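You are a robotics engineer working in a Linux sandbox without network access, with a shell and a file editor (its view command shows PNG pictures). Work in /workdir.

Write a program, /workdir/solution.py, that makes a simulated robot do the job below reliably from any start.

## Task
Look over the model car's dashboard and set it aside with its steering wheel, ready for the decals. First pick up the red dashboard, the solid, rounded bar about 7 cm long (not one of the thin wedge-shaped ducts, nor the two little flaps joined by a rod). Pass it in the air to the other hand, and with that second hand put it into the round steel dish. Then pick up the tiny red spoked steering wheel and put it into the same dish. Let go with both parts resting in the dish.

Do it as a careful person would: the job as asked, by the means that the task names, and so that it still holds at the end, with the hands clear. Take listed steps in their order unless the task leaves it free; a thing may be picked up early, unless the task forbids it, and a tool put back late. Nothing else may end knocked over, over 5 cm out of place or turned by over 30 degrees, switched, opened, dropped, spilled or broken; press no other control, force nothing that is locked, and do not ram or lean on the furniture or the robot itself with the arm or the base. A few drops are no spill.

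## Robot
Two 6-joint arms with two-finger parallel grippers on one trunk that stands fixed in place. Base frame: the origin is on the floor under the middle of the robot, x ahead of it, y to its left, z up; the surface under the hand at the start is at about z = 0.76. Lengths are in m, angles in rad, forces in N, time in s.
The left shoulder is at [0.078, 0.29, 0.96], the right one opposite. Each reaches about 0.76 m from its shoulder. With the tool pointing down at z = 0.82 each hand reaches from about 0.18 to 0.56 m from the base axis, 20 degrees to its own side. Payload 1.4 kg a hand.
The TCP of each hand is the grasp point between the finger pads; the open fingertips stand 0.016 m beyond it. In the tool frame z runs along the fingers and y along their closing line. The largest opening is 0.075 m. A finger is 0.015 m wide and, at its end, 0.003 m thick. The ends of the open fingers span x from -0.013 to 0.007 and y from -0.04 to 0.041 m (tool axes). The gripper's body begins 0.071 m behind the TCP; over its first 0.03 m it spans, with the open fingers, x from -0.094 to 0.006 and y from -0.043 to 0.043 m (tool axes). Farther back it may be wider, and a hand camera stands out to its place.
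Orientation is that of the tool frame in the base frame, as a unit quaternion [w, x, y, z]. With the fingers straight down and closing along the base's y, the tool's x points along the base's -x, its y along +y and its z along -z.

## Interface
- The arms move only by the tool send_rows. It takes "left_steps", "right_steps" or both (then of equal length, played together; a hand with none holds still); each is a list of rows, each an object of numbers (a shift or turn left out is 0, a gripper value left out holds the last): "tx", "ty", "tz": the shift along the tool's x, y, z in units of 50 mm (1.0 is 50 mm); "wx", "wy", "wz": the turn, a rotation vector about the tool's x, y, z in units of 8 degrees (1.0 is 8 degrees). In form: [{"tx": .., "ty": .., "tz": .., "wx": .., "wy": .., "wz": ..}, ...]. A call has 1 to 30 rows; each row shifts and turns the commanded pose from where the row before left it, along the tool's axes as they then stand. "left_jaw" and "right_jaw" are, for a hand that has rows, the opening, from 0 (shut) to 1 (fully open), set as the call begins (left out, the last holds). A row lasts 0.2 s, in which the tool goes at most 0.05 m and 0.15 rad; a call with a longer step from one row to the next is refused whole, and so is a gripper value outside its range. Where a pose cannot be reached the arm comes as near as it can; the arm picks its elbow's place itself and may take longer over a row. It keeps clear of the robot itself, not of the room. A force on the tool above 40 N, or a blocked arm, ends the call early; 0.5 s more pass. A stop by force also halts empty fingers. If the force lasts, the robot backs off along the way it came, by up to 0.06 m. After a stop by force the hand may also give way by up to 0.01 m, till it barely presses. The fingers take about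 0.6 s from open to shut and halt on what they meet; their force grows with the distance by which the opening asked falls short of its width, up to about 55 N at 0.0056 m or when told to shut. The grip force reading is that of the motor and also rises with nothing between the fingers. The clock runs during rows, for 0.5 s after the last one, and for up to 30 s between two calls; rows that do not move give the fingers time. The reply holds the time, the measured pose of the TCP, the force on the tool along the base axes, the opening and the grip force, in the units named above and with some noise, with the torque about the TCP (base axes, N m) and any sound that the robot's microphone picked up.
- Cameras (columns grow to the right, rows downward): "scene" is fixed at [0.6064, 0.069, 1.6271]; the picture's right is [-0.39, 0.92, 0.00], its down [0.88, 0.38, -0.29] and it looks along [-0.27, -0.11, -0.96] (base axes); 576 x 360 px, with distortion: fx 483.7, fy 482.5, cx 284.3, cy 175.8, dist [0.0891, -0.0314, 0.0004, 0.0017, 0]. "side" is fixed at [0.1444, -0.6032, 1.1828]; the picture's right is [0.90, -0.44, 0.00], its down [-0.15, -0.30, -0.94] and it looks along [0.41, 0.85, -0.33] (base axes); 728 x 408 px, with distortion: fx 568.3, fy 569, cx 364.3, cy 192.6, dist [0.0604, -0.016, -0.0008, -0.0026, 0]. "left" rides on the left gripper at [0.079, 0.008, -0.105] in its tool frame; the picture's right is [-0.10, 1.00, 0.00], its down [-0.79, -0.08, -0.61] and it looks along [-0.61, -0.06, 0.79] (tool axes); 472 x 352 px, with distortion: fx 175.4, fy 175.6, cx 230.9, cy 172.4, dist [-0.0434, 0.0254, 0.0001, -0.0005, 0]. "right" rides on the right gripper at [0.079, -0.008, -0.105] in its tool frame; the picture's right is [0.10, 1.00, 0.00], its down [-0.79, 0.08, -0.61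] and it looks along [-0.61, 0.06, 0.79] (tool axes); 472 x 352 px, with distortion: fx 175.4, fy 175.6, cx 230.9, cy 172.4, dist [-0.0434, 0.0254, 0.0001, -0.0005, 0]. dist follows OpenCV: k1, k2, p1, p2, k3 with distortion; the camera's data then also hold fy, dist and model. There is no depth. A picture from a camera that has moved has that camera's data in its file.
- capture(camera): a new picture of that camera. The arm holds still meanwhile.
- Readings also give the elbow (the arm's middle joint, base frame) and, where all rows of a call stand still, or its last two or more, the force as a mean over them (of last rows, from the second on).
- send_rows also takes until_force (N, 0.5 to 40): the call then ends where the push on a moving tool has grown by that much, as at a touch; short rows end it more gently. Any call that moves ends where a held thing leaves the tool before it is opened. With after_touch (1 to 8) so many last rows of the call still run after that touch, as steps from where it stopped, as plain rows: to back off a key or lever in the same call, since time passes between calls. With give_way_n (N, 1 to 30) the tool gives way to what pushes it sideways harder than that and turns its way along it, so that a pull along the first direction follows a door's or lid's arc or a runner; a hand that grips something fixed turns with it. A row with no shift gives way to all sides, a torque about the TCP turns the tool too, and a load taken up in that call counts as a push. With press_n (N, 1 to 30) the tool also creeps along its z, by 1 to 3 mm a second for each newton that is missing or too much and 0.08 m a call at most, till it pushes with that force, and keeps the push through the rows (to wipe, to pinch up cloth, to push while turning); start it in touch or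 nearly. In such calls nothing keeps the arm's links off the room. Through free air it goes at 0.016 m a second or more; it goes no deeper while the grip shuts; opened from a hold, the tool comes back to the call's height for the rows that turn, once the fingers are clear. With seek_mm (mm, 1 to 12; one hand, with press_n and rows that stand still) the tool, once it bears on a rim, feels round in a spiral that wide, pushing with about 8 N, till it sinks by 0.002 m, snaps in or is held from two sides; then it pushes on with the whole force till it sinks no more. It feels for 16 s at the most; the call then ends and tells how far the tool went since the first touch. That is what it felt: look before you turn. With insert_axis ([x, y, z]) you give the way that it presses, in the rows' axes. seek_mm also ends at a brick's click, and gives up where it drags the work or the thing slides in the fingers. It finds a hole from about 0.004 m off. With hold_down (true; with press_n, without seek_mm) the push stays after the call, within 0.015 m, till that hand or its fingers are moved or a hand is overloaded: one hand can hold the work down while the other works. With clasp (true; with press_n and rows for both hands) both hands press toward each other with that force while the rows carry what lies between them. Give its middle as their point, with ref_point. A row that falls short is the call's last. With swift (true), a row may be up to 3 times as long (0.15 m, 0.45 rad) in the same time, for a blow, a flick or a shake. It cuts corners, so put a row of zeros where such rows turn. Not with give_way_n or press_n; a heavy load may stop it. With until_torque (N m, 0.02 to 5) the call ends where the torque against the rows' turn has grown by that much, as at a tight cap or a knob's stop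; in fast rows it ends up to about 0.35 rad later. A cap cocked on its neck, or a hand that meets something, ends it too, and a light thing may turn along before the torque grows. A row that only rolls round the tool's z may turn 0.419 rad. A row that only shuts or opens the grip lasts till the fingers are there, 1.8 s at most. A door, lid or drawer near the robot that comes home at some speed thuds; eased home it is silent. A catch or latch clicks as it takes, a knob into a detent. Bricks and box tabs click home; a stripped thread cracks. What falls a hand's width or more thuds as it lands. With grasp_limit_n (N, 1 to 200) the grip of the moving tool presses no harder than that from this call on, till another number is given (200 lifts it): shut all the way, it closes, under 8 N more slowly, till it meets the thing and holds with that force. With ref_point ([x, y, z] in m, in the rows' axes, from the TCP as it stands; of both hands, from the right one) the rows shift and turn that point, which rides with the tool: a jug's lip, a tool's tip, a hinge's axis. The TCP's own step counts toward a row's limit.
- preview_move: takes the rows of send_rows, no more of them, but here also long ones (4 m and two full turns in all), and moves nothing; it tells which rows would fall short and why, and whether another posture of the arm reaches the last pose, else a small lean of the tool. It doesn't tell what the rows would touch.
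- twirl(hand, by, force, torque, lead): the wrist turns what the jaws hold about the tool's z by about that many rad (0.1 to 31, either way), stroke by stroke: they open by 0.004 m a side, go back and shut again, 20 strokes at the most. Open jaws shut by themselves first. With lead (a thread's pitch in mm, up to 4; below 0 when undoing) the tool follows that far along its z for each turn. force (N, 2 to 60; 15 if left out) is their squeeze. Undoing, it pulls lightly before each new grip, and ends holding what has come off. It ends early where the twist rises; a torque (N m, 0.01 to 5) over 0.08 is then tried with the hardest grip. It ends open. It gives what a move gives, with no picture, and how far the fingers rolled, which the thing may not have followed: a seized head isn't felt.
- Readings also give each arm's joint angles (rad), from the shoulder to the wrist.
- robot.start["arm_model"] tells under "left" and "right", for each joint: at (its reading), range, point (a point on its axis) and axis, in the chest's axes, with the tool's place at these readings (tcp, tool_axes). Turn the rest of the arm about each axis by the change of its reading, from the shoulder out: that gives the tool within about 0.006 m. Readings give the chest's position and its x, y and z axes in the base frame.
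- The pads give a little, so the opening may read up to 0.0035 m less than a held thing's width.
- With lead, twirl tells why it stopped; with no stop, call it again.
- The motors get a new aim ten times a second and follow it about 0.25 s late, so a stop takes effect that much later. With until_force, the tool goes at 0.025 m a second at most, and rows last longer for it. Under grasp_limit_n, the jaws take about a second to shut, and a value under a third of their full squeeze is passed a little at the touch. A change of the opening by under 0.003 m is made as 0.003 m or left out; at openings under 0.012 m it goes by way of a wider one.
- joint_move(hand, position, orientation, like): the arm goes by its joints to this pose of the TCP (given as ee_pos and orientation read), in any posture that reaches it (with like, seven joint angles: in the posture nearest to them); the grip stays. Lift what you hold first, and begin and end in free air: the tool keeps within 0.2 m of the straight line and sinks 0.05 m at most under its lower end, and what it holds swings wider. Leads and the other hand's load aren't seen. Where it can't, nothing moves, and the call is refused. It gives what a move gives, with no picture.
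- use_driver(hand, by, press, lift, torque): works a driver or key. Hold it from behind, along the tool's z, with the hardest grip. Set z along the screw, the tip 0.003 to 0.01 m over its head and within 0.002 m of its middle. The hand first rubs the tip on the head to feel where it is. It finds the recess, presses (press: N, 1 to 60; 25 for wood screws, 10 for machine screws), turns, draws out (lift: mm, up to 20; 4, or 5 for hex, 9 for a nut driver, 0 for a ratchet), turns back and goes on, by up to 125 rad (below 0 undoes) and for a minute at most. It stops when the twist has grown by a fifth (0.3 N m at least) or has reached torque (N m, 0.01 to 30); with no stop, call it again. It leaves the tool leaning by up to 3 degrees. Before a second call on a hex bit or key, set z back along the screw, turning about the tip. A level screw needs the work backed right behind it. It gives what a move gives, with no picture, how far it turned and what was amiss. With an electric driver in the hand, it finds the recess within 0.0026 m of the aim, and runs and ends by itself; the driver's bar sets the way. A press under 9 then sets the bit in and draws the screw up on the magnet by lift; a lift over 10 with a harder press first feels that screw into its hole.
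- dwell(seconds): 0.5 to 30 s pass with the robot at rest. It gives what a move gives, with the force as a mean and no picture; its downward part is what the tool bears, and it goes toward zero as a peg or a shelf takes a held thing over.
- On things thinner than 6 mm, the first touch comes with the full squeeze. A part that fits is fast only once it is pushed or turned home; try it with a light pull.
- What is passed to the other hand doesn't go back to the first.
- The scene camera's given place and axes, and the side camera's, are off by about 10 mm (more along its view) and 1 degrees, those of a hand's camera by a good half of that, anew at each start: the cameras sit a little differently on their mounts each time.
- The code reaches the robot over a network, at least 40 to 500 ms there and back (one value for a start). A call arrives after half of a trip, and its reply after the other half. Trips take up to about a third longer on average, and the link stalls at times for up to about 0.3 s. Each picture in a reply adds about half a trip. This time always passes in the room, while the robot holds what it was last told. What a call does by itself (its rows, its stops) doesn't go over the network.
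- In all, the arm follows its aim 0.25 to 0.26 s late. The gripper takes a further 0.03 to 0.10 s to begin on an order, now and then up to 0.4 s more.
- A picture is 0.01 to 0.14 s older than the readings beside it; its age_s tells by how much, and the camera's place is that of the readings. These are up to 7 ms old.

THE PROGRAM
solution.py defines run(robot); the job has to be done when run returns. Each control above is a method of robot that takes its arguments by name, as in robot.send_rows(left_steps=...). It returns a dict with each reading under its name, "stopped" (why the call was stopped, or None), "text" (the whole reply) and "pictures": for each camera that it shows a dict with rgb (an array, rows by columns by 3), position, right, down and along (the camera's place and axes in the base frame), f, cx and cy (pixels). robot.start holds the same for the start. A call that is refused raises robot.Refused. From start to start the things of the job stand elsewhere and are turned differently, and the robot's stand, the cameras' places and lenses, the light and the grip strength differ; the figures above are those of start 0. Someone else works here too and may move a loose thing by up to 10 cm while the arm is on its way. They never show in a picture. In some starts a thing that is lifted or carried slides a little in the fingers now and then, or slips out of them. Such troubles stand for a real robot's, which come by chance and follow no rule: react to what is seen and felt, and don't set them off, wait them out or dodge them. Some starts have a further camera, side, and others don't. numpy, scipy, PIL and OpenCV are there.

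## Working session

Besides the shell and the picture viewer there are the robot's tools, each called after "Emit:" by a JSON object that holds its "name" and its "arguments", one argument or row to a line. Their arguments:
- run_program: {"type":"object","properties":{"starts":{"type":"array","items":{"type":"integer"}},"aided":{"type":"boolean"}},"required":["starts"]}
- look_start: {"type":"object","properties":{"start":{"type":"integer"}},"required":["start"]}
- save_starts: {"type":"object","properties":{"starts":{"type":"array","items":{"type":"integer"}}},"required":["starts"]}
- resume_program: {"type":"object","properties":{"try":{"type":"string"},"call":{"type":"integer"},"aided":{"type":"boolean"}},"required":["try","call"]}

Start 0 reads:
time: 0.0
left_ee_pos: [0.3014, 0.145, 0.9682]
left_orientation: [0.001, 0.002, 1.0, 0.003]
left_contact_force: [-0.5, 1.4, -0.5]
left_wrist_torque: [0.0, 0.01, -0.01]
left_width: 0.075
left_grip_force: 0.0
left_joint angles: [0.501, 0.201, 0.0, 1.649, 1.29, 1.576, 0.497]
left_elbow: [0.1239, 0.2651, 1.2189]
right_ee_pos: [0.3016, -0.1426, 0.9682]
right_orientation: [-0.001, 0.001, 1.0, 0.004]
right_contact_force: [0.2, 0.1, 0.4]
right_wrist_torque: [0.0, 0.04, 0.01]
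right_width: 0.075
right_grip_force: 0.0
right_joint angles: [0.499, 0.202, 0.0, 1.649, 1.288, 1.564, 0.501]
right_elbow: [0.124, -0.2651, 1.2188]
chest position: [0.0, -0.0001, 0.9601]
chest axes: [[1.0, -0.0002, 0.0], [0.0002, 1.0, 0.0], [0.0, 0.0, 1.0]]
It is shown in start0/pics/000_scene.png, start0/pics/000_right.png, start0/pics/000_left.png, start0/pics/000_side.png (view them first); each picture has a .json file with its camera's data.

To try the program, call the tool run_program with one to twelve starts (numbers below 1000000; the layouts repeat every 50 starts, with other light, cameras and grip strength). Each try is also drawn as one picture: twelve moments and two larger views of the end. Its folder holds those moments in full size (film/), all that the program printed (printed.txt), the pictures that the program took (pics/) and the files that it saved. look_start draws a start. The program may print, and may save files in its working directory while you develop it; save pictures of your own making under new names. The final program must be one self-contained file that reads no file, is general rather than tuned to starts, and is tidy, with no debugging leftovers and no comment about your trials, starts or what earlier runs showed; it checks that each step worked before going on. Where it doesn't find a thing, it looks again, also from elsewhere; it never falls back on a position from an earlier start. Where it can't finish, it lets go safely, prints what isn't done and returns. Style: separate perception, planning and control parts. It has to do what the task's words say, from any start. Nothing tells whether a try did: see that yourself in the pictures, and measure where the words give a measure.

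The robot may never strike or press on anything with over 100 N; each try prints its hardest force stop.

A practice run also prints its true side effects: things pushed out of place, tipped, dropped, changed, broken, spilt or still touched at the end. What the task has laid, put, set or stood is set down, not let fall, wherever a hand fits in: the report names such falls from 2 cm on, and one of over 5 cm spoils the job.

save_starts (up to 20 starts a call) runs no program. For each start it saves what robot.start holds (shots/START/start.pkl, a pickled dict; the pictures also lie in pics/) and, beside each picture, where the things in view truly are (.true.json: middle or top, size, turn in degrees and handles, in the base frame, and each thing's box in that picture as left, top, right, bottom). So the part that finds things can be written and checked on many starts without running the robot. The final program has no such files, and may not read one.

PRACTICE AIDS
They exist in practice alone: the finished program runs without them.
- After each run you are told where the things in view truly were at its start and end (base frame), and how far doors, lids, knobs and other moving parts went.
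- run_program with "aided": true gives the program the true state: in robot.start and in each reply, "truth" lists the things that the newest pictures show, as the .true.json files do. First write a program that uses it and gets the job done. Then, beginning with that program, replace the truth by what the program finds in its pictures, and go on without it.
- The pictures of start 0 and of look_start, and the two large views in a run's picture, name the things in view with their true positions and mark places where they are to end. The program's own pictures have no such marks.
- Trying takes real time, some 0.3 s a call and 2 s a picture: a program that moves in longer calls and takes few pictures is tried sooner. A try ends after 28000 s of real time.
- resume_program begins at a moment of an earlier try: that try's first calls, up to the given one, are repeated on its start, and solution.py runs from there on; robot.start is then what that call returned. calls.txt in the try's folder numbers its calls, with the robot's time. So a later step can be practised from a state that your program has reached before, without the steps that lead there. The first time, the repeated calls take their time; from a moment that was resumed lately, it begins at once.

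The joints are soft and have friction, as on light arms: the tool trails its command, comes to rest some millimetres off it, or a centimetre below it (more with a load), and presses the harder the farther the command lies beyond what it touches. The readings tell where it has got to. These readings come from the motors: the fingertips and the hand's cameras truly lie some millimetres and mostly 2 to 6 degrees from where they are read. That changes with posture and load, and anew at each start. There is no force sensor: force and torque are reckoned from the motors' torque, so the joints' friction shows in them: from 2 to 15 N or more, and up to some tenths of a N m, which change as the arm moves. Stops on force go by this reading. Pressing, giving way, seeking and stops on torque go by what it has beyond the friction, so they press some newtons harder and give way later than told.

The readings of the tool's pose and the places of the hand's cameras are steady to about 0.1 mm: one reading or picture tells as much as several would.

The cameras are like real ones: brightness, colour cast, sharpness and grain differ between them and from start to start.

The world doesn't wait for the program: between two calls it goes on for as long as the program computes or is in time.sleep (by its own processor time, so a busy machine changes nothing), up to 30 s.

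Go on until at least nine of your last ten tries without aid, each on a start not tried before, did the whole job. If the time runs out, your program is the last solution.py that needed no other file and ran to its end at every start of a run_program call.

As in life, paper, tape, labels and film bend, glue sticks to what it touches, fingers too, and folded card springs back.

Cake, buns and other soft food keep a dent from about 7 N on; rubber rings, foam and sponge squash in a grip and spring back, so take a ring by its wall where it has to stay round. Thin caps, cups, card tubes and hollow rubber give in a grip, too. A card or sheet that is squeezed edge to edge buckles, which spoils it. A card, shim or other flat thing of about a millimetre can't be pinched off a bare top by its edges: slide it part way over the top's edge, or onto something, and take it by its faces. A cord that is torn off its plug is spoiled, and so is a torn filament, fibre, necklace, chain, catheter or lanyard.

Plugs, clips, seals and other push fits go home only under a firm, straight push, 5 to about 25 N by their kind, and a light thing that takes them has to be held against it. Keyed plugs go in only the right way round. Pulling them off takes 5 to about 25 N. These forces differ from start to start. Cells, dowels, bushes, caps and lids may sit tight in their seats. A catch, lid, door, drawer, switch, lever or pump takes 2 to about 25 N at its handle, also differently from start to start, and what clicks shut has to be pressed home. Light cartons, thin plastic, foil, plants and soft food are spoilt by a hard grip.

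```bash
cd /workdir; ls -laR . | head -50; nproc; free -g; python3 -V; python3 -c "import cv2, numpy, scipy; print(cv2.__version__, numpy.__version__, scipy.__version__)"; cat start0/pics/*.json
```

```text
.:
total 16
drwxr-xr-x  4 agent agent 4096 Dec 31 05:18 .
drwxr-xr-x 22 root  root  4096 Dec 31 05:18 ..
drwxr-xr-x  2 agent agent 4096 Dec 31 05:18 pics
drwxr-xr-x  3 agent agent 4096 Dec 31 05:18 start0

./pics:
total 8
drwxr-xr-x 2 agent agent 4096 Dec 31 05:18 .
drwxr-xr-x 4 agent agent 4096 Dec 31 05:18 ..

./start0:
total 12
drwxr-xr-x 3 agent agent 4096 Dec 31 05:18 .
drwxr-xr-x 4 agent agent 4096 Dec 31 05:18 ..
drwxr-xr-x 2 agent agent 4096 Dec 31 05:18 pics

./start0/pics:
total 1124
drwxr-xr-x 2 agent agent   4096 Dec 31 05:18 .
drwxr-xr-x 3 agent agent   4096 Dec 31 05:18 ..
-rw-r--r-- 1 agent agent    274 Jan  1  1970 000_left.json
-rw-r--r-- 1 agent agent 231115 Jan  1  1970 000_left.png
-rw-r--r-- 1 agent agent    277 Jan  1  1970 000_right.json
-rw-r--r-- 1 agent agent 196001 Jan  1  1970 000_right.png
-rw-r--r-- 1 agent agent    275 Jan  1  1970 000_scene.json
-rw-r--r-- 1 agent agent 304191 Jan  1  1970 000_scene.png
-rw-r--r-- 1 agent agent    278 Jan  1  1970 000_side.json
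-rw-r--r-- 1 agent agent 386779 Jan  1  1970 000_side.png
2
               total        used        free      shared  buff/cache   available
Mem:               3           0           3           0           0           3
Swap:              0           0           0
Python 3.13.15
4.12.0 2.3.5 1.16.1
{"position": [0.2216, 0.1521, 1.0725], "right": [0.1003, 0.995, 0.0043], "down": [0.7858, -0.0818, 0.613], "along": [0.6102, -0.0581, -0.79], "f": 175.4, "cx": 230.9, "cy": 172.4, "fy": 175.6, "dist": [-0.0434, 0.0254, 0.0001, -0.0005, 0], "model": "radial", "age_s": 0.046}{"position": [0.2216, -0.1501, 1.0729], "right": [-0.0969, 0.9953, 0.0076], "down": [0.7879, 0.072, 0.6115], "along": [0.6081, 0.0652, -0.7912], "f": 175.4, "cx": 230.9, "cy": 172.4, "fy": 175.6, "dist": [-0.0434, 0.0254, 0.0001, -0.0005, 0], "model": "radial", "age_s": 0.026}{"position": [0.6064, 0.069, 1.6271], "right": [-0.3924, 0.9198, 0.0], "down": [0.8797, 0.3753, -0.2921], "along": [-0.2687, -0.1146, -0.9564], "f": 483.7, "cx": 284.3, "cy": 175.8, "fy": 482.5, "dist": [0.0891, -0.0314, 0.0004, 0.0017, 0], "model": "radial", "age_s": 0.048}{"position": [0.1444, -0.6032, 1.1828], "right": [0.8999, -0.4361, 0.0], "down": [-0.1453, -0.2999, -0.9428], "along": [0.4112, 0.8484, -0.3332], "f": 568.3, "cx": 364.3, "cy": 192.6, "fy": 569.0, "dist": [0.0604, -0.016, -0.0008, -0.0026, 0], "model": "radial", "age_s": 0.038}
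```

View /workdir/start0/pics/000_scene.png

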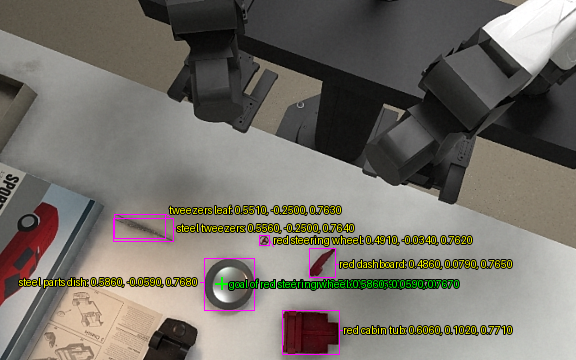

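View /workdir/start0/pics/000_right.png

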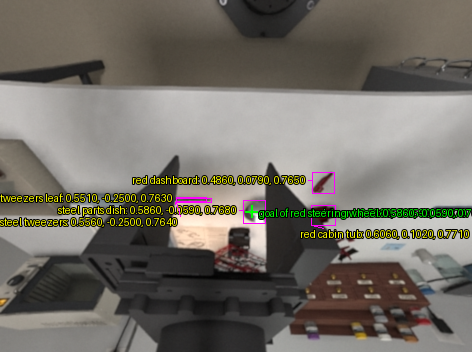

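View /workdir/start0/pics/000_left.png

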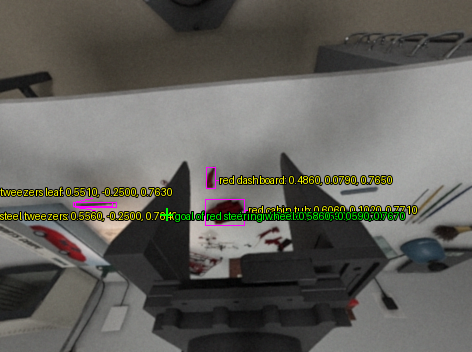

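View /workdir/start0/pics/000_side.png

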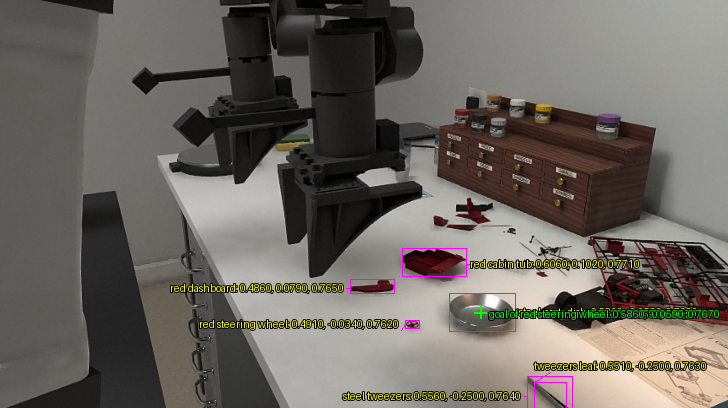

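Emit:
{"name": "save_starts", "arguments": {
  "starts": [0,1,2,3,4,5,6,7,8,9,10,11,12,13,14,15,16,17,18,19]
}}

```text
shots/0: start.pkl, pics/000_scene.true.json, pics/000_right.true.json, pics/000_left.true.json, pics/000_side.true.json
shots/1: start.pkl, pics/000_scene.true.json, pics/000_right.true.json, pics/000_left.true.json, pics/000_side.true.json
shots/2: start.pkl, pics/000_scene.true.json, pics/000_right.true.json, pics/000_left.true.json, pics/000_side.true.json
shots/3: start.pkl, pics/000_scene.true.json, pics/000_right.true.json, pics/000_left.true.json, pics/000_side.true.json
shots/4: start.pkl, pics/000_scene.true.json, pics/000_right.true.json, pics/000_left.true.json, pics/000_side.true.json
shots/5: start.pkl, pics/000_scene.true.json, pics/000_right.true.json, pics/000_left.true.json, pics/000_side.true.json
shots/6: start.pkl, pics/000_scene.true.json, pics/000_right.true.json, pics/000_left.true.json, pics/000_side.true.json
shots/7: start.pkl, pics/000_scene.true.json, pics/000_right.true.json, pics/000_left.true.json, pics/000_side.true.json
shots/8: start.pkl, pics/000_scene.true.json, pics/000_right.true.json, pics/000_left.true.json, pics/000_side.true.json
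shots/9: start.pkl, pics/000_scene.true.json, pics/000_right.true.json, pics/000_left.true.json, pics/000_side.true.json
shots/10: start.pkl, pics/000_scene.true.json, pics/000_right.true.json, pics/000_left.true.json, pics/000_side.true.json
shots/11: start.pkl, pics/000_scene.true.json, pics/000_right.true.json, pics/000_left.true.json, pics/000_side.true.json
shots/12: start.pkl, pics/000_scene.true.json, pics/000_right.true.json, pics/000_left.true.json, pics/000_side.true.json
shots/13: start.pkl, pics/000_scene.true.json, pics/000_right.true.json, pics/000_left.true.json, pics/000_side.true.json
shots/14: start.pkl, pics/000_scene.true.json, pics/000_right.true.json, pics/000_left.true.json, pics/000_side.true.json
shots/15: start.pkl, pics/000_scene.true.json, pics/000_right.true.json, pics/000_left.true.json, pics/000_side.true.json
shots/16: start.pkl, pics/000_scene.true.json, pics/000_right.true.json, pics/000_left.true.json, pics/000_side.true.json
shots/17: start.pkl, pics/000_scene.true.json, pics/000_right.true.json, pics/000_left.true.json, pics/000_side.true.json
shots/18: start.pkl, pics/000_scene.true.json, pics/000_right.true.json, pics/000_left.true.json, pics/000_side.true.json
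shots/19: start.pkl, pics/000_scene.true.json, pics/000_right.true.json, pics/000_left.true.json, pics/000_side.true.json
```

```bash
cd /workdir; ls shots/0 shots/0/pics; cat shots/0/pics/000_scene.true.json; echo; cat shots/0/pics/000_side.true.json; python3 -c "
import pickle
d=pickle.load(open('shots/0/start.pkl','rb'))
for k,v in d.items():
    if k=='pictures':
        for c,p in v.items(): print(c,{a:(b if a!='rgb' else b.shape) for a,b in p.items()})
    else: print(k,repr(v))
"
```

```text
shots/0:
pics
start.pkl

shots/0/pics:
000_left.json
000_left.png
000_left.true.json
000_right.json
000_right.png
000_right.true.json
000_scene.json
000_scene.png
000_scene.true.json
000_side.json
000_side.png
000_side.true.json
{"time_s": 0.0, "things": [{"name": "red dashboard", "centre": [0.486, 0.079, 0.765], "size": [0.067, 0.019, 0.01], "yaw": 161.0, "tilt": 0, "foot_top_z": [0.76, 0.77], "box": [309, 248, 335, 277]}, {"name": "steel parts dish", "centre": [0.586, -0.059, 0.768], "size": [0.088, 0.084, 0.017], "yaw": 66.0, "tilt": 0, "foot_top_z": [0.76, 0.777], "box": [204, 258, 254, 310]}, {"name": "red steering wheel", "centre": [0.491, -0.034, 0.762], "size": [0.017, 0.017, 0.004], "yaw": -2.0, "tilt": 0, "foot_top_z": [0.76, 0.764], "box": [259, 235, 269, 245]}, {"name": "tweezers leaf", "centre": [0.551, -0.25, 0.763], "moves": "turns", "axis": [0.0, 0.0, 1.0], "pivot": [0.554, -0.202, 0.763], "now": -0.0, "shut_open": [0.0, 4.0], "box": [114, 214, 165, 238]}, {"name": "steel tweezers", "centre": [0.556, -0.25, 0.764], "size": [0.12, 0.006, 0.008], "yaw": -90.0, "tilt": 0, "foot_top_z": [0.76, 0.768], "box": [113, 218, 173, 241]}, {"name": "red cabin tub", "centre": [0.606, 0.102, 0.771], "size": [0.095, 0.07, 0.021], "yaw": -70.0, "tilt": 0, "foot_top_z": [0.76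, 0.781], "box": [282, 310, 339, 354]}]}
{"time_s": 0.0, "things": [{"name": "red dashboard", "centre": [0.486, 0.079, 0.765], "size": [0.067, 0.019, 0.01], "yaw": 161.0, "tilt": 0, "foot_top_z": [0.76, 0.77], "box": [350, 279, 394, 293]}, {"name": "steel parts dish", "centre": [0.586, -0.059, 0.768], "size": [0.088, 0.084, 0.017], "yaw": 66.0, "tilt": 0, "foot_top_z": [0.76, 0.777], "box": [449, 293, 515, 331]}, {"name": "red steering wheel", "centre": [0.491, -0.034, 0.762], "size": [0.017, 0.017, 0.004], "yaw": -2.0, "tilt": 0, "foot_top_z": [0.76, 0.764], "box": [405, 320, 419, 328]}, {"name": "tweezers leaf", "centre": [0.551, -0.25, 0.763], "moves": "turns", "axis": [0.0, 0.0, 1.0], "pivot": [0.554, -0.202, 0.763], "now": -0.0, "shut_open": [0.0, 4.0], "box": [534, 382, 566, 411]}, {"name": "steel tweezers", "centre": [0.556, -0.25, 0.764], "size": [0.12, 0.006, 0.008], "yaw": -90.0, "tilt": 0, "foot_top_z": [0.76, 0.768], "box": [527, 376, 572, 411]}, {"name": "red cabin tub", "centre": [0.606, 0.102, 0.771], "size": [0.095, 0.07, 0.021], "yaw": -70.0, "tilt": 0, "foot_top_z": [0.76, 0.781], "box": [402, 248, 466, 276]}]}stopped None
text 'time: 0.0\nleft_ee_pos: [0.3014, 0.145, 0.9682]\nleft_orientation: [0.001, 0.002, 1.0, 0.003]\nleft_contact_force: [-0.5, 1.4, -0.5]\nleft_wrist_torque: [0.0, 0.01, -0.01]\nleft_width: 0.075\nleft_grip_force: 0.0\nleft_joint angles: [0.501, 0.201, 0.0, 1.649, 1.29, 1.576, 0.497]\nleft_elbow: [0.1239, 0.2651, 1.2189]\nright_ee_pos: [0.3016, -0.1426, 0.9682]\nright_orientation: [-0.001, 0.001, 1.0, 0.004]\nright_contact_force: [0.2, 0.1, 0.4]\nright_wrist_torque: [0.0, 0.04, 0.01]\nright_width: 0.075\nright_grip_force: 0.0\nright_joint angles: [0.499, 0.202, 0.0, 1.649, 1.288, 1.564, 0.501]\nright_elbow: [0.124, -0.2651, 1.2188]\nchest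 position: [0.0, -0.0001, 0.9601]\nchest axes: [[1.0, -0.0002, 0.0], [0.0002, 1.0, 0.0], [0.0, 0.0, 1.0]]'
time 0.0
left_ee_pos [0.3014, 0.145, 0.9682]
left_orientation [0.001, 0.002, 1.0, 0.003]
left_contact_force [-0.5, 1.4, -0.5]
left_wrist_torque [0.0, 0.01, -0.01]
left_width 0.075
left_grip_force 0.0
left_joint angles [0.501, 0.201, 0.0, 1.649, 1.29, 1.576, 0.497]
left_elbow [0.1239, 0.2651, 1.2189]
right_ee_pos [0.3016, -0.1426, 0.9682]
right_orientation [-0.001, 0.001, 1.0, 0.004]
right_contact_force [0.2, 0.1, 0.4]
right_wrist_torque [0.0, 0.04, 0.01]
right_width 0.075
right_grip_force 0.0
right_joint angles [0.499, 0.202, 0.0, 1.649, 1.288, 1.564, 0.501]
right_elbow [0.124, -0.2651, 1.2188]
chest position [0.0, -0.0001, 0.9601]
chest axes [[1.0, -0.0002, 0.0], [0.0002, 1.0, 0.0], [0.0, 0.0, 1.0]]
scene {'position': array([0.6064, 0.069 , 1.6271]), 'right': array([-0.3924,  0.9198,  0.    ]), 'down': array([ 0.8797,  0.3753, -0.2921]), 'along': array([-0.2687, -0.1146, -0.9564]), 'f': 483.7, 'cx': 284.3, 'cy': 175.8, 'fy': 482.5, 'dist': array([ 0.0891, -0.0314,  0.0004,  0.0017,  0.    ]), 'model': 'radial', 'age_s': 0.048, 'rgb': (360, 576, 3)}
right {'position': array([ 0.2216, -0.1501,  1.0729]), 'right': array([-0.0969,  0.9953,  0.0076]), 'down': array([0.7879, 0.072 , 0.6115]), 'along': array([ 0.6081,  0.0652, -0.7912]), 'f': 175.4, 'cx': 230.9, 'cy': 172.4, 'fy': 175.6, 'dist': array([-0.0434,  0.0254,  0.0001, -0.0005,  0.    ]), 'model': 'radial', 'age_s': 0.026, 'rgb': (352, 472, 3)}
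left {'position': array([0.2216, 0.1521, 1.0725]), 'right': array([0.1003, 0.995 , 0.0043]), 'down': array([ 0.7858, -0.0818,  0.613 ]), 'along': array([ 0.6102, -0.0581, -0.79  ]), 'f': 175.4, 'cx': 230.9, 'cy': 172.4, 'fy': 175.6, 'dist': array([-0.0434,  0.0254,  0.0001, -0.0005,  0.    ]), 'model': 'radial', 'age_s': 0.046, 'rgb': (352, 472, 3)}
side {'position': array([ 0.1444, -0.6032,  1.1828]), 'right': array([ 0.8999, -0.4361,  0.    ]), 'down': array([-0.1453, -0.2999, -0.9428]), 'along': array([ 0.4112,  0.8484, -0.3332]), 'f': 568.3, 'cx': 364.3, 'cy': 192.6, 'fy': 569.0, 'dist': array([ 0.0604, -0.016 , -0.0008, -0.0026,  0.    ]), 'model': 'radial', 'age_s': 0.038, 'rgb': (408, 728, 3)}
arm_model {'left': {'at': [0.50073, 0.20159, 0.0, 1.65003, 1.29032, 1.57621, 0.49759], 'range': [[-2.58309, 3.01942], [-1.53589, 2.05949], [0.0, 0.0], [0.03491, 3.05433], [-1.53589, 1.53589], [0.03491, 3.10669], [-2.05949, 2.05949]], 'point': [[0.06, 0.3, -0.0409], [0.0775, 0.2904, 0.0], [0.0775, 0.2904, 0.0], [0.1239, 0.265, 0.2587], [0.345, 0.144, 0.2484], [0.3796, 0.1251, 0.1744], [0.3451, 0.1442, 0.1391]], 'axis': [[0.0, 0.0, -1.0], [0.4801, 0.8772, 0.0], [0.0, 0.0, 0.0], [0.4801, 0.8772, 0.0], [0.4801, 0.8772, 0.0], [0.8772, -0.4801, -0.0003], [-0.0023, -0.005, 1.0]], 'slides': [False, False, False, False, False, False, False], 'tcp': [0.3014, 0.145, 0.008], 'tool_axes': [[-1.0, 0.0031, -0.0023], [0.0031, 1.0, 0.005], [0.0023, 0.005, -1.0]]}, 'right': {'at': [0.50004, 0.20228, 0.0, 1.64846, 1.28788, 1.56312, 0.50073], 'range': [[-2.58309, 3.01942], [-1.53589, 2.05949], [0.0, 0.0], [0.03491, 3.05433], [-1.53589, 1.53589], [0.03491, 3.10669], [-2.05949, 2.05949]], 'point': [[0.06, -0.3, -0.0409], [0.0775, -0.2904, 0.0], [0.0775, -0.2904, 0.0], [0.1241, -0.265, 0.2586], [0.3453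, -0.1441, 0.2486], [0.3801, -0.1251, 0.1747], [0.3454, -0.1438, 0.1393]], 'axis': [[0.0, 0.0, 1.0], [-0.4795, 0.8776, 0.0], [0.0, 0.0, 0.0], [-0.4795, 0.8776, 0.0], [-0.4795, 0.8776, 0.0], [-0.8776, -0.4794, -0.003], [-0.001, 0.0081, -1.0]], 'slides': [False, False, False, False, False, False, False], 'tcp': [0.3013, -0.1427, 0.0083], 'tool_axes': [[-1.0, 0.0008, 0.001], [0.0008, 1.0, 0.0081], [-0.001, 0.0081, -1.0]]}}
```

```bash
cd /workdir; mkdir -p dev; cat > dev/summ.py <<'E'
import json,glob,pickle,sys,numpy as np
for s in sorted(int(p.split('/')[1]) for p in glob.glob('shots/*')):
    d=pickle.load(open(f'shots/{s}/start.pkl','rb'))
    T={}
    for f in glob.glob(f'shots/{s}/pics/*.true.json'):
        for t in json.load(open(f))['things']:
            T.setdefault(t['name'],t).setdefault('cams',[]).append(f.split('_')[-1].split('.')[0][:2])
    print(s,list(d['pictures']),d['left_ee_pos'],d['right_ee_pos'],d['chest position'],d['pictures']['scene']['position'],d['pictures']['scene']['along'])
    for n,t in T.items():
        if 'leaf' in n: continue
        print('    ',n,t['centre'],t.get('size'),t.get('yaw'),t.get('tilt'),t.get('foot_top_z'),t['cams'])
E
python3 dev/summ.py
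```

```text
0 ['scene', 'right', 'left', 'side'] [0.3014, 0.145, 0.9682] [0.3016, -0.1426, 0.9682] [0.0, -0.0001, 0.9601] [0.6064 0.069  1.6271] [-0.2687 -0.1146 -0.9564]
     red dashboard [0.486, 0.079, 0.765] [0.067, 0.019, 0.01] 161.0 0 [0.76, 0.77] ['si', 'sc', 'ri', 'le']
     steel parts dish [0.586, -0.059, 0.768] [0.088, 0.084, 0.017] 66.0 0 [0.76, 0.777] ['si', 'sc', 'ri', 'le']
     red steering wheel [0.491, -0.034, 0.762] [0.017, 0.017, 0.004] -2.0 0 [0.76, 0.764] ['si', 'sc', 'ri', 'le']
     steel tweezers [0.556, -0.25, 0.764] [0.12, 0.006, 0.008] -90.0 0 [0.76, 0.768] ['si', 'sc', 'ri', 'le']
     red cabin tub [0.606, 0.102, 0.771] [0.095, 0.07, 0.021] -70.0 0 [0.76, 0.781] ['si', 'sc', 'ri', 'le']
1 ['scene', 'right', 'left', 'side'] [0.3223, 0.0906, 0.9687] [0.2821, -0.1776, 1.0107] [0.0001, -0.0002, 0.9601] [ 0.5211 -0.1194  1.6125] [-0.1553  0.1428 -0.9775]
     red dashboard [0.505, 0.044, 0.765] [0.067, 0.019, 0.01] -57.0 0 [0.76, 0.77] ['si', 'sc', 'ri', 'le']
     steel parts dish [0.593, -0.028, 0.768] [0.088, 0.084, 0.017] 94.0 0 [0.76, 0.777] ['si', 'sc', 'ri', 'le']
     red steering wheel [0.536, -0.117, 0.762] [0.017, 0.017, 0.004] -136.0 0 [0.76, 0.764] ['si', 'sc', 'ri', 'le']
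     red cabin tub [0.606, 0.102, 0.771] [0.095, 0.07, 0.021] -70.0 0 [0.76, 0.781] ['si', 'sc', 'ri', 'le']
     steel tweezers [0.556, -0.25, 0.764] [0.12, 0.006, 0.008] -90.0 0 [0.76, 0.768] ['si', 'sc', 'ri', 'le']
2 ['scene', 'right', 'left', 'side'] [0.2637, 0.0685, 0.9688] [0.3116, -0.2418, 0.9916] [-0.0001, -0.0002, 0.9601] [0.5301 0.0075 1.6458] [-0.0347 -0.1594 -0.9866]
     red dashboard [0.552, -0.003, 0.765] [0.067, 0.019, 0.01] -57.0 0 [0.76, 0.77] ['si', 'sc', 'ri', 'le']
     steel parts dish [0.625, -0.131, 0.768] [0.088, 0.084, 0.017] -137.0 0 [0.76, 0.777] ['si', 'sc', 'ri', 'le']
     red steering wheel [0.573, -0.226, 0.762] [0.017, 0.017, 0.004] -145.0 0 [0.76, 0.764] ['si', 'sc', 'ri', 'le']
     steel tweezers [0.606, -0.3, 0.764] [0.12, 0.006, 0.008] -90.0 0 [0.76, 0.768] ['si', 'sc', 'ri', 'le']
     red cabin tub [0.656, 0.052, 0.771] [0.095, 0.07, 0.021] -70.0 0 [0.76, 0.781] ['si', 'sc', 'ri', 'le']
3 ['scene', 'right', 'left', 'side'] [0.3038, 0.1423, 1.0046] [0.2957, -0.1556, 1.0015] [0.0001, 0.0, 0.96] [ 0.4924 -0.2945  1.6293] [-0.1332  0.358  -0.9242]
     red dashboard [0.429, 0.166, 0.765] [0.067, 0.019, 0.01] -149.0 0 [0.76, 0.77] ['si', 'sc', 'ri', 'le']
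     steel parts dish [0.579, -0.03, 0.768] [0.088, 0.084, 0.017] 105.0 0 [0.76, 0.777] ['si', 'sc', 'ri', 'le']
     red steering wheel [0.505, -0.228, 0.762] [0.017, 0.017, 0.004] -55.0 0 [0.76, 0.764] ['si', 'sc', 'ri', 'le']
     steel tweezers [0.556, -0.25, 0.764] [0.12, 0.006, 0.008] -90.0 0 [0.76, 0.768] ['si', 'sc', 'ri', 'le']
     red cabin tub [0.606, 0.102, 0.771] [0.095, 0.07, 0.021] -70.0 0 [0.76, 0.781] ['si', 'sc', 'ri', 'le']
4 ['scene', 'right', 'left', 'side'] [0.2782, 0.4408, 0.9929] [0.2865, -0.1686, 1.0199] [0.0, 0.0002, 0.96] [0.3286 0.238  1.7466] [-0.0071 -0.2983 -0.9544]
     red dashboard [0.424, 0.111, 0.765] [0.067, 0.019, 0.01] -141.0 0 [0.76, 0.77] ['si', 'sc', 'ri', 'le']
     steel parts dish [0.521, -0.079, 0.768] [0.088, 0.084, 0.017] -6.0 0 [0.76, 0.777] ['si', 'sc', 'ri', 'le']
     red steering wheel [0.344, -0.167, 0.762] [0.017, 0.017, 0.004] -22.0 0 [0.76, 0.764] ['si', 'sc', 'ri', 'le']
     grey sanding stick [0.515, 0.45, 0.762] [0.09, 0.014, 0.005] -86.0 0 [0.76, 0.765] ['si', 'sc', 'ri', 'le']
     steel tweezers [0.506, -0.25, 0.764] [0.12, 0.006, 0.008] -90.0 0 [0.76, 0.768] ['si', 'sc', 'ri', 'le']
     steel paint stirrer [0.582, 0.628, 0.761] [0.113, 0.006, 0.002] 0.0 0 [0.76, 0.762] ['si', 'sc', 'ri', 'le']
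5 ['scene', 'right', 'left', 'side'] [0.3007, 0.3979, 0.9648] [0.2816, -0.2774, 1.0131] [-0.0001, 0.0, 0.96] [ 0.4388 -0.058   1.7809] [-0.1032  0.0194 -0.9945]
     red dashboard [0.432, 0.015, 0.765] [0.067, 0.019, 0.01] -16.0 0 [0.76, 0.77] ['si', 'sc', 'ri', 'le']
     steel parts dish [0.531, -0.12, 0.768] [0.088, 0.084, 0.017] 134.0 0 [0.76, 0.777] ['si', 'sc', 'ri', 'le']
     red steering wheel [0.477, -0.331, 0.762] [0.017, 0.017, 0.004] -173.0 0 [0.76, 0.764] ['si', 'sc', 'ri', 'le']
     grey sanding stick [0.515, 0.4, 0.762] [0.09, 0.014, 0.005] -86.0 0 [0.76, 0.765] ['si', 'sc', 'ri', 'le']
     steel tweezers [0.506, -0.3, 0.764] [0.12, 0.006, 0.008] -90.0 0 [0.76, 0.768] ['si', 'sc', 'ri', 'le']
     steel paint stirrer [0.582, 0.578, 0.761] [0.113, 0.006, 0.002] 0.0 0 [0.76, 0.762] ['si', 'sc', 'ri', 'le']
     yellow cement brush [0.601, 0.606, 0.763] [0.178, 0.006, 0.006] 3.0 30 [0.759, 0.767] ['si', 'sc', 'ri', 'le']
     wide green paintbrush [0.596, 0.633, 0.763] [0.178, 0.006, 0.006] -2.0 30 [0.759, 0.767] ['si', 'sc', 'ri', 'le']
     turntable platter [0.37, 0.79, 0.789] None None None None ['si', 'sc', 'ri', 'le']
     display turntable [0.359, 0.79, 0.773] [0.193, 0.215, 0.026] -90.0 0 [0.76, 0.786] ['si', 'sc', 'ri', 'le']
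     fine blue paintbrush [0.601, 0.658, 0.763] [0.178, 0.006, 0.006] -6.0 30 [0.759, 0.767] ['si', 'sc', 'ri', 'le']
6 ['scene', 'right', 'left', 'side'] [0.261, 0.4618, 1.0001] [0.3005, -0.1447, 0.9682] [0.0001, 0.0001, 0.9599] [0.335  0.304  1.7445] [-0.0069 -0.3041 -0.9526]
     red dashboard [0.467, 0.21, 0.765] [0.067, 0.019, 0.01] -88.0 0 [0.76, 0.77] ['si', 'sc', 'ri', 'le']
     steel parts dish [0.532, -0.067, 0.768] [0.088, 0.084, 0.017] -99.0 0 [0.76, 0.777] ['si', 'sc', 'ri', 'le']
     red steering wheel [0.378, -0.144, 0.762] [0.017, 0.017, 0.004] 145.0 0 [0.76, 0.764] ['si', 'sc', 'ri', 'le']
     steel tweezers [0.506, -0.2, 0.764] [0.12, 0.006, 0.008] -90.0 0 [0.76, 0.768] ['si', 'sc', 'ri', 'le']
     grey sanding stick [0.515, 0.5, 0.762] [0.09, 0.014, 0.005] -86.0 0 [0.76, 0.765] ['si', 'sc', 'ri', 'le']
     red cabin tub [0.556, 0.152, 0.771] [0.095, 0.07, 0.021] -70.0 0 [0.76, 0.781] ['si', 'sc', 'ri', 'le']
7 ['scene', 'right', 'left', 'side'] [0.3247, 0.225, 0.9682] [0.2556, -0.0984, 1.0196] [-0.0001, 0.0001, 0.9599] [ 0.2331 -0.0143  1.6288] [ 0.196   0.1043 -0.975 ]
     red dashboard [0.448, 0.146, 0.765] [0.067, 0.019, 0.01] -125.0 0 [0.76, 0.77] ['si', 'sc', 'ri', 'le']
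     steel parts dish [0.539, -0.018, 0.768] [0.088, 0.084, 0.017] 101.0 0 [0.76, 0.777] ['si', 'sc', 'ri', 'le']
     red steering wheel [0.452, 0.021, 0.762] [0.017, 0.017, 0.004] -124.0 0 [0.76, 0.764] ['si', 'sc', 'ri', 'le']
     red cabin tub [0.556, 0.152, 0.771] [0.095, 0.07, 0.021] -70.0 0 [0.76, 0.781] ['si', 'sc', 'ri', 'le']
     steel tweezers [0.506, -0.2, 0.764] [0.12, 0.006, 0.008] -90.0 0 [0.76, 0.768] ['si', 'sc', 'ri', 'le']
     grey sanding stick [0.515, 0.5, 0.762] [0.09, 0.014, 0.005] -86.0 0 [0.76, 0.765] ['si', 'sc', 'ri', 'le']
     red car seat [0.675, 0.301, 0.771] [0.03, 0.019, 0.032] -150.0 73 [0.752, 0.79] ['si', 'sc', 'ri', 'le']
     left-hand red intake duct [0.697, 0.265, 0.765] [0.058, 0.02, 0.009] -52.0 0 [0.76, 0.769] ['si', 'sc', 'ri', 'le']
     small clear bag [0.68, 0.088, 0.763] None None None None ['si', 'sc', 'ri', 'le']
8 ['scene', 'right', 'left', 'side'] [0.3039, 0.1349, 1.0063] [0.3475, -0.1892, 0.9683] [0.0, 0.0002, 0.9602] [ 0.5506 -0.3681  1.9659] [-0.1341  0.324  -0.9365]
     red dashboard [0.431, 0.148, 0.765] [0.067, 0.019, 0.01] 44.0 0 [0.76, 0.77] ['si', 'sc', 'ri', 'le']
     steel parts dish [0.59, -0.088, 0.768] [0.088, 0.084, 0.017] 118.0 0 [0.76, 0.777] ['si', 'sc', 'ri', 'le']
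     red steering wheel [0.492, -0.059, 0.762] [0.017, 0.017, 0.004] -35.0 0 [0.76, 0.764] ['si', 'sc', 'ri', 'le']
     steel tweezers [0.556, -0.25, 0.764] [0.12, 0.006, 0.008] -90.0 0 [0.76, 0.768] ['si', 'sc', 'ri', 'le']
     red cabin tub [0.606, 0.102, 0.771] [0.095, 0.07, 0.021] -70.0 0 [0.76, 0.781] ['si', 'sc', 'ri', 'le']
9 ['scene', 'right', 'left', 'side'] [0.2796, 0.4435, 0.9668] [0.3496, -0.1833, 0.9685] [0.0001, -0.0, 0.96] [0.6721 0.2612 1.7126] [-0.2998 -0.3343 -0.8935]
     red dashboard [0.502, 0.091, 0.765] [0.067, 0.019, 0.01] -176.0 0 [0.76, 0.77] ['si', 'sc', 'ri', 'le']
     steel parts dish [0.588, -0.095, 0.768] [0.088, 0.084, 0.017] 126.0 0 [0.76, 0.777] ['si', 'sc', 'ri', 'le']
     red steering wheel [0.477, -0.154, 0.762] [0.017, 0.017, 0.004] 36.0 0 [0.76, 0.764] ['si', 'sc', 'ri', 'le']
     steel tweezers [0.556, -0.25, 0.764] [0.12, 0.006, 0.008] -90.0 0 [0.76, 0.768] ['si', 'sc', 'ri', 'le']
     grey sanding stick [0.565, 0.45, 0.762] [0.09, 0.014, 0.005] -86.0 0 [0.76, 0.765] ['si', 'sc', 'ri', 'le']
     red cabin tub [0.606, 0.102, 0.771] [0.095, 0.07, 0.021] -70.0 0 [0.76, 0.781] ['si', 'sc', 'ri', 'le']
     turntable button [0.311, 0.84, 0.776] None None None None ['si', 'sc', 'ri', 'le']
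10 ['scene', 'right', 'left', 'side'] [0.2486, 0.4797, 0.9665] [0.313, -0.1168, 0.9683] [0.0001, 0.0001, 0.9599] [0.4766 0.1211 1.7367] [-0.1385 -0.1065 -0.9846]
     red dashboard [0.452, 0.204, 0.765] [0.067, 0.019, 0.01] 79.0 0 [0.76, 0.77] ['si', 'sc', 'ri', 'le']
     steel parts dish [0.567, -0.036, 0.768] [0.088, 0.084, 0.017] -83.0 0 [0.76, 0.777] ['si', 'sc', 'ri', 'le']
     red steering wheel [0.483, -0.036, 0.762] [0.017, 0.017, 0.004] 99.0 0 [0.76, 0.764] ['si', 'sc', 'ri', 'le']
     steel tweezers [0.556, -0.25, 0.764] [0.12, 0.006, 0.008] -90.0 0 [0.76, 0.768] ['si', 'sc', 'ri', 'le']
     grey sanding stick [0.565, 0.45, 0.762] [0.09, 0.014, 0.005] -86.0 0 [0.76, 0.765] ['si', 'sc', 'ri', 'le']
     turntable button [0.311, 0.84, 0.776] None None None None ['si', 'sc', 'ri', 'le']
     red cabin tub [0.606, 0.102, 0.771] [0.095, 0.07, 0.021] -70.0 0 [0.76, 0.781] ['si', 'sc', 'ri', 'le']
     turntable platter [0.42, 0.84, 0.789] None None None None ['si', 'sc', 'ri', 'le']
     display turntable [0.409, 0.84, 0.773] [0.193, 0.215, 0.026] -90.0 0 [0.76, 0.786] ['si', 'sc', 'ri', 'le']
11 ['scene', 'right', 'left', 'side'] [0.368, 0.2319, 0.968] [0.2687, -0.0502, 0.9988] [-0.0, 0.0001, 0.9601] [ 0.3803 -0.0067  1.6769] [-0.104   0.0701 -0.9921]
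     red dashboard [0.361, 0.225, 0.765] [0.067, 0.019, 0.01] 114.0 0 [0.76, 0.77] ['si', 'sc', 'ri', 'le']
     steel parts dish [0.529, 0.019, 0.768] [0.088, 0.084, 0.017] 41.0 0 [0.76, 0.777] ['si', 'sc', 'ri', 'le']
     red steering wheel [0.412, -0.045, 0.762] [0.017, 0.017, 0.004] -22.0 0 [0.76, 0.764] ['si', 'sc', 'ri', 'le']
     red cabin tub [0.556, 0.152, 0.771] [0.095, 0.07, 0.021] -70.0 0 [0.76, 0.781] ['si', 'sc', 'ri', 'le']
     steel tweezers [0.506, -0.2, 0.764] [0.12, 0.006, 0.008] -90.0 0 [0.76, 0.768] ['si', 'sc', 'ri', 'le']
     grey sanding stick [0.515, 0.5, 0.762] [0.09, 0.014, 0.005] -86.0 0 [0.76, 0.765] ['si', 'sc', 'ri', 'le']
     red car seat [0.675, 0.301, 0.771] [0.03, 0.019, 0.032] -150.0 73 [0.752, 0.79] ['si', 'sc', 'ri', 'le']
     left-hand red intake duct [0.697, 0.265, 0.765] [0.058, 0.02, 0.009] -52.0 0 [0.76, 0.769] ['si', 'sc', 'ri', 'le']
     small clear bag [0.68, 0.088, 0.763] None None None None ['si', 'sc', 'ri', 'le']
     red headlamp cover pair [0.708, 0.075, 0.761] [0.059, 0.015, 0.003] -99.0 0 [0.76, 0.763] ['si', 'sc', 'ri', 'le']
     right-hand red intake duct [0.741, 0.301, 0.766] [0.058, 0.02, 0.009] -64.0 2 [0.76, 0.772] ['si', 'sc', 'ri', 'le']
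     grey brake disc [0.718, 0.074, 0.762] [0.013, 0.013, 0.003] -110.0 0 [0.76, 0.763] ['si', 'sc', 'ri', 'le']
     red roof panel [0.756, 0.285, 0.761] [0.031, 0.034, 0.001] -90.0 0 [0.76, 0.761] ['si', 'sc', 'ri', 'le']
     toothpick [0.748, 0.136, 0.761] [0.066, 0.002, 0.002] -100.0 0 [0.76, 0.762] ['si', 'si', 'sc', 'sc', 'ri', 'ri', 'le', 'le']
12 ['scene', 'right', 'left', 'side'] [0.2855, 0.4304, 1.0054] [0.2979, -0.1527, 0.9947] [0.0, -0.0, 0.96] [ 0.5362 -0.0114  1.7566] [-0.1441  0.0938 -0.9851]
     red dashboard [0.54, 0.059, 0.765] [0.067, 0.019, 0.01] -112.0 0 [0.76, 0.77] ['si', 'sc', 'ri', 'le']
     steel parts dish [0.615, -0.089, 0.768] [0.088, 0.084, 0.017] 47.0 0 [0.76, 0.777] ['si', 'sc', 'ri', 'le']
     red steering wheel [0.521, -0.234, 0.762] [0.017, 0.017, 0.004] -31.0 0 [0.76, 0.764] ['si', 'sc', 'ri', 'le']
     steel tweezers [0.606, -0.3, 0.764] [0.12, 0.006, 0.008] -90.0 0 [0.76, 0.768] ['si', 'sc', 'ri', 'le']
     grey sanding stick [0.615, 0.4, 0.762] [0.09, 0.014, 0.005] -86.0 0 [0.76, 0.765] ['si', 'sc', 'ri', 'le']
     turntable button [0.361, 0.79, 0.776] None None None None ['si', 'sc', 'ri', 'le']
13 ['scene', 'right', 'left', 'side'] [0.2642, 0.4634, 0.9653] [0.3059, -0.1306, 0.968] [-0.0, -0.0001, 0.9599] [0.4091 0.2946 1.7609] [ 0.021  -0.3324 -0.9429]
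     red dashboard [0.498, 0.152, 0.765] [0.067, 0.019, 0.01] 2.0 0 [0.76, 0.77] ['si', 'sc', 'ri', 'le']
     steel parts dish [0.639, -0.066, 0.768] [0.088, 0.084, 0.017] 67.0 0 [0.76, 0.777] ['si', 'sc', 'ri', 'le']
     red steering wheel [0.473, -0.094, 0.762] [0.017, 0.017, 0.004] 165.0 0 [0.76, 0.764] ['si', 'sc', 'ri', 'le']
     steel tweezers [0.606, -0.25, 0.764] [0.12, 0.006, 0.008] -90.0 0 [0.76, 0.768] ['si', 'sc', 'ri', 'le']
     grey sanding stick [0.615, 0.45, 0.762] [0.09, 0.014, 0.005] -86.0 0 [0.76, 0.765] ['si', 'sc', 'ri', 'le']
     turntable button [0.361, 0.84, 0.776] None None None None ['si', 'sc', 'ri', 'le']
14 ['scene', 'right', 'left', 'side'] [0.2899, 0.4199, 0.9675] [0.3282, -0.222, 0.9684] [0.0001, 0.0001, 0.96] [0.3016 0.103  1.7383] [ 0.0629 -0.2076 -0.9762]
     red dashboard [0.423, 0.021, 0.765] [0.067, 0.019, 0.01] 47.0 0 [0.76, 0.77] ['si', 'sc', 'ri', 'le']
     steel parts dish [0.541, -0.1, 0.768] [0.088, 0.084, 0.017] 148.0 0 [0.76, 0.777] ['si', 'sc', 'ri', 'le']
     red steering wheel [0.407, -0.187, 0.762] [0.017, 0.017, 0.004] -23.0 0 [0.76, 0.764] ['si', 'sc', 'ri', 'le']
     steel tweezers [0.506, -0.3, 0.764] [0.12, 0.006, 0.008] -90.0 0 [0.76, 0.768] ['si', 'sc', 'ri', 'le']
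     grey sanding stick [0.515, 0.4, 0.762] [0.09, 0.014, 0.005] -86.0 0 [0.76, 0.765] ['si', 'sc', 'ri', 'le']
     red cabin tub [0.556, 0.052, 0.771] [0.095, 0.07, 0.021] -70.0 0 [0.76, 0.781] ['si', 'sc', 'ri', 'le']
     turntable button [0.261, 0.79, 0.776] None None None None ['si', 'sc', 'ri', 'le']
     turntable platter [0.37, 0.79, 0.789] None None None None ['si', 'sc', 'ri', 'le']
     display turntable [0.359, 0.79, 0.773] [0.193, 0.215, 0.026] -90.0 0 [0.76, 0.786] ['si', 'sc', 'ri', 'le']
     black chassis pan [0.717, -0.155, 0.77] [0.08, 0.189, 0.021] -90.0 0 [0.76, 0.781] ['si', 'sc', 'ri', 'le']
     kit box lid [0.645, -0.482, 0.78] [0.304, 0.194, 0.04] 0.0 0 [0.76, 0.8] ['si', 'sc', 'ri', 'le']
15 ['scene', 'right', 'left', 'side'] [0.2776, 0.4397, 1.006] [0.305, -0.1325, 0.9684] [0.0001, 0.0, 0.96] [ 0.5403 -0.008   1.7392] [-0.1431  0.1296 -0.9812]
     red dashboard [0.545, 0.074, 0.765] [0.067, 0.019, 0.01] 27.0 0 [0.76, 0.77] ['si', 'sc', 'ri', 'le']
     steel parts dish [0.625, -0.077, 0.768] [0.088, 0.084, 0.017] 147.0 0 [0.76, 0.777] ['si', 'sc', 'ri', 'le']
     red steering wheel [0.572, -0.179, 0.762] [0.017, 0.017, 0.004] 43.0 0 [0.76, 0.764] ['si', 'sc', 'ri', 'le']
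     steel tweezers [0.606, -0.3, 0.764] [0.12, 0.006, 0.008] -90.0 0 [0.76, 0.768] ['si', 'sc', 'ri', 'le']
     grey sanding stick [0.615, 0.4, 0.762] [0.09, 0.014, 0.005] -86.0 0 [0.76, 0.765] ['si', 'sc', 'ri', 'le']
     turntable button [0.361, 0.79, 0.776] None None None None ['si', 'sc', 'ri', 'le']
     red cabin tub [0.656, 0.052, 0.771] [0.095, 0.07, 0.021] -70.0 0 [0.76, 0.781] ['si', 'sc', 'ri', 'le']
16 ['scene', 'right', 'left', 'side'] [0.2776, 0.4462, 0.9662] [0.3279, -0.2184, 0.9683] [0.0, 0.0001, 0.96] [0.1109 0.3178 1.6943] [ 0.2516 -0.4212 -0.8714]
     red dashboard [0.455, 0.162, 0.765] [0.067, 0.019, 0.01] 107.0 0 [0.76, 0.77] ['si', 'sc', 'ri', 'le']
     steel parts dish [0.537, -0.106, 0.768] [0.088, 0.084, 0.017] -3.0 0 [0.76, 0.777] ['si', 'sc', 'ri', 'le']
     red steering wheel [0.359, -0.173, 0.762] [0.017, 0.017, 0.004] -35.0 0 [0.76, 0.764] ['si', 'sc', 'ri', 'le']
     steel tweezers [0.506, -0.25, 0.764] [0.12, 0.006, 0.008] -90.0 0 [0.76, 0.768] ['si', 'sc', 'ri', 'le']
     grey sanding stick [0.515, 0.45, 0.762] [0.09, 0.014, 0.005] -86.0 0 [0.76, 0.765] ['si', 'sc', 'ri', 'le']
     kit box lid [0.645, -0.432, 0.78] [0.304, 0.194, 0.04] 0.0 0 [0.76, 0.8] ['si', 'sc', 'ri', 'le']
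     red cabin tub [0.556, 0.102, 0.771] [0.095, 0.07, 0.021] -70.0 0 [0.76, 0.781] ['si', 'sc', 'ri', 'le']
     turntable platter [0.37, 0.84, 0.789] None None None None ['si', 'sc', 'ri', 'le']
     black chassis pan [0.717, -0.105, 0.77] [0.08, 0.189, 0.021] -90.0 0 [0.76, 0.781] ['si', 'sc', 'ri', 'le']
17 ['scene', 'right', 'left', 'side'] [0.2696, 0.4527, 0.9655] [0.3007, -0.1439, 1.004] [0.0001, 0.0001, 0.96] [0.4579 0.167  1.761 ] [-0.0671 -0.2248 -0.9721]
     red dashboard [0.487, 0.188, 0.765] [0.067, 0.019, 0.01] 179.0 0 [0.76, 0.77] ['si', 'sc', 'ri', 'le']
     steel parts dish [0.601, -0.061, 0.768] [0.088, 0.084, 0.017] -116.0 0 [0.76, 0.777] ['si', 'sc', 'ri', 'le']
     red steering wheel [0.439, -0.206, 0.762] [0.017, 0.017, 0.004] -67.0 0 [0.76, 0.764] ['si', 'sc', 'ri', 'le']
     steel tweezers [0.556, -0.2, 0.764] [0.12, 0.006, 0.008] -90.0 0 [0.76, 0.768] ['si', 'sc', 'ri', 'le']
     grey sanding stick [0.565, 0.5, 0.762] [0.09, 0.014, 0.005] -86.0 0 [0.76, 0.765] ['si', 'sc', 'ri', 'le']
18 ['scene', 'right', 'left', 'side'] [0.2907, 0.4202, 1.0015] [0.2817, -0.1801, 1.0268] [-0.0001, -0.0, 0.9601] [0.6728 0.1411 1.7492] [-0.3517 -0.2246 -0.9088]
     red dashboard [0.412, 0.086, 0.765] [0.067, 0.019, 0.01] -175.0 0 [0.76, 0.77] ['si', 'sc', 'ri', 'le']
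     steel parts dish [0.58, -0.173, 0.768] [0.088, 0.084, 0.017] 6.0 0 [0.76, 0.777] ['si', 'sc', 'ri', 'le']
     red steering wheel [0.466, -0.206, 0.762] [0.017, 0.017, 0.004] -162.0 0 [0.76, 0.764] ['si', 'sc', 'ri', 'le']
     grey sanding stick [0.565, 0.4, 0.762] [0.09, 0.014, 0.005] -86.0 0 [0.76, 0.765] ['si', 'sc', 'ri', 'le']
     steel tweezers [0.556, -0.3, 0.764] [0.12, 0.006, 0.008] -90.0 0 [0.76, 0.768] ['si', 'sc', 'ri', 'le']
     turntable button [0.311, 0.79, 0.776] None None None None ['si', 'sc', 'ri', 'le']
     turntable platter [0.42, 0.79, 0.789] None None None None ['si', 'sc', 'ri', 'le']
19 ['scene', 'right', 'left', 'side'] [0.2647, 0.4598, 1.0029] [0.3158, -0.1092, 0.9685] [-0.0, 0.0001, 0.9598] [0.5382 0.3892 1.7235] [-0.0835 -0.4038 -0.911 ]
     red dashboard [0.533, 0.133, 0.765] [0.067, 0.019, 0.01] 83.0 0 [0.76, 0.77] ['si', 'sc', 'ri', 'le']
     steel parts dish [0.637, -0.07, 0.768] [0.088, 0.084, 0.017] -101.0 0 [0.76, 0.777] ['si', 'sc', 'ri', 'le']
     red steering wheel [0.52, -0.08, 0.762] [0.017, 0.017, 0.004] 15.0 0 [0.76, 0.764] ['si', 'sc', 'ri', 'le']
     steel tweezers [0.606, -0.25, 0.764] [0.12, 0.006, 0.008] -90.0 0 [0.76, 0.768] ['si', 'sc', 'ri', 'le']
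     grey sanding stick [0.615, 0.45, 0.762] [0.09, 0.014, 0.005] -86.0 0 [0.76, 0.765] ['si', 'sc', 'ri', 'le']
     red cabin tub [0.656, 0.102, 0.771] [0.095, 0.07, 0.021] -70.0 0 [0.76, 0.781] ['si', 'sc', 'ri', 'le']
```

```bash
cd /workdir; cat > dev/mont.py <<'E'
import sys,cv2,numpy as np
def mont(ims,cols,labels=None):
    h=max(i.shape[0] for i in ims); w=max(i.shape[1] for i in ims)
    rows=(len(ims)+cols-1)//cols
    M=np.zeros((rows*h,cols*w,3),np.uint8)
    for k,i in enumerate(ims):
        i=i.copy()
        if labels: cv2.putText(i,str(labels[k]),(3,14),cv2.FONT_HERSHEY_SIMPLEX,0.5,(0,255,255),1)
        M[k//cols*h:k//cols*h+i.shape[0],k%cols*w:k%cols*w+i.shape[1]]=i
    return M
if __name__=='__main__':
    out=sys.argv[1]; cols=int(sys.argv[2]); sc=float(sys.argv[3]); fs=sys.argv[4:]
    ims=[cv2.resize(cv2.imread(f),None,fx=sc,fy=sc,interpolation=cv2.INTER_CUBIC if sc>1 else cv2.INTER_AREA) for f in fs]
    cv2.imwrite(out,mont(ims,cols,[f.replace('shots/','').replace('pics/','').replace('.png','')[-28:] for f in fs]))
E
python3 dev/mont.py dev/m.png 3 1 $(for s in 0 1 2 3 4 5 6 7 8 9 10 11; do echo shots/$s/pics/000_scene.png; done)
```

```text
(no output)
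```

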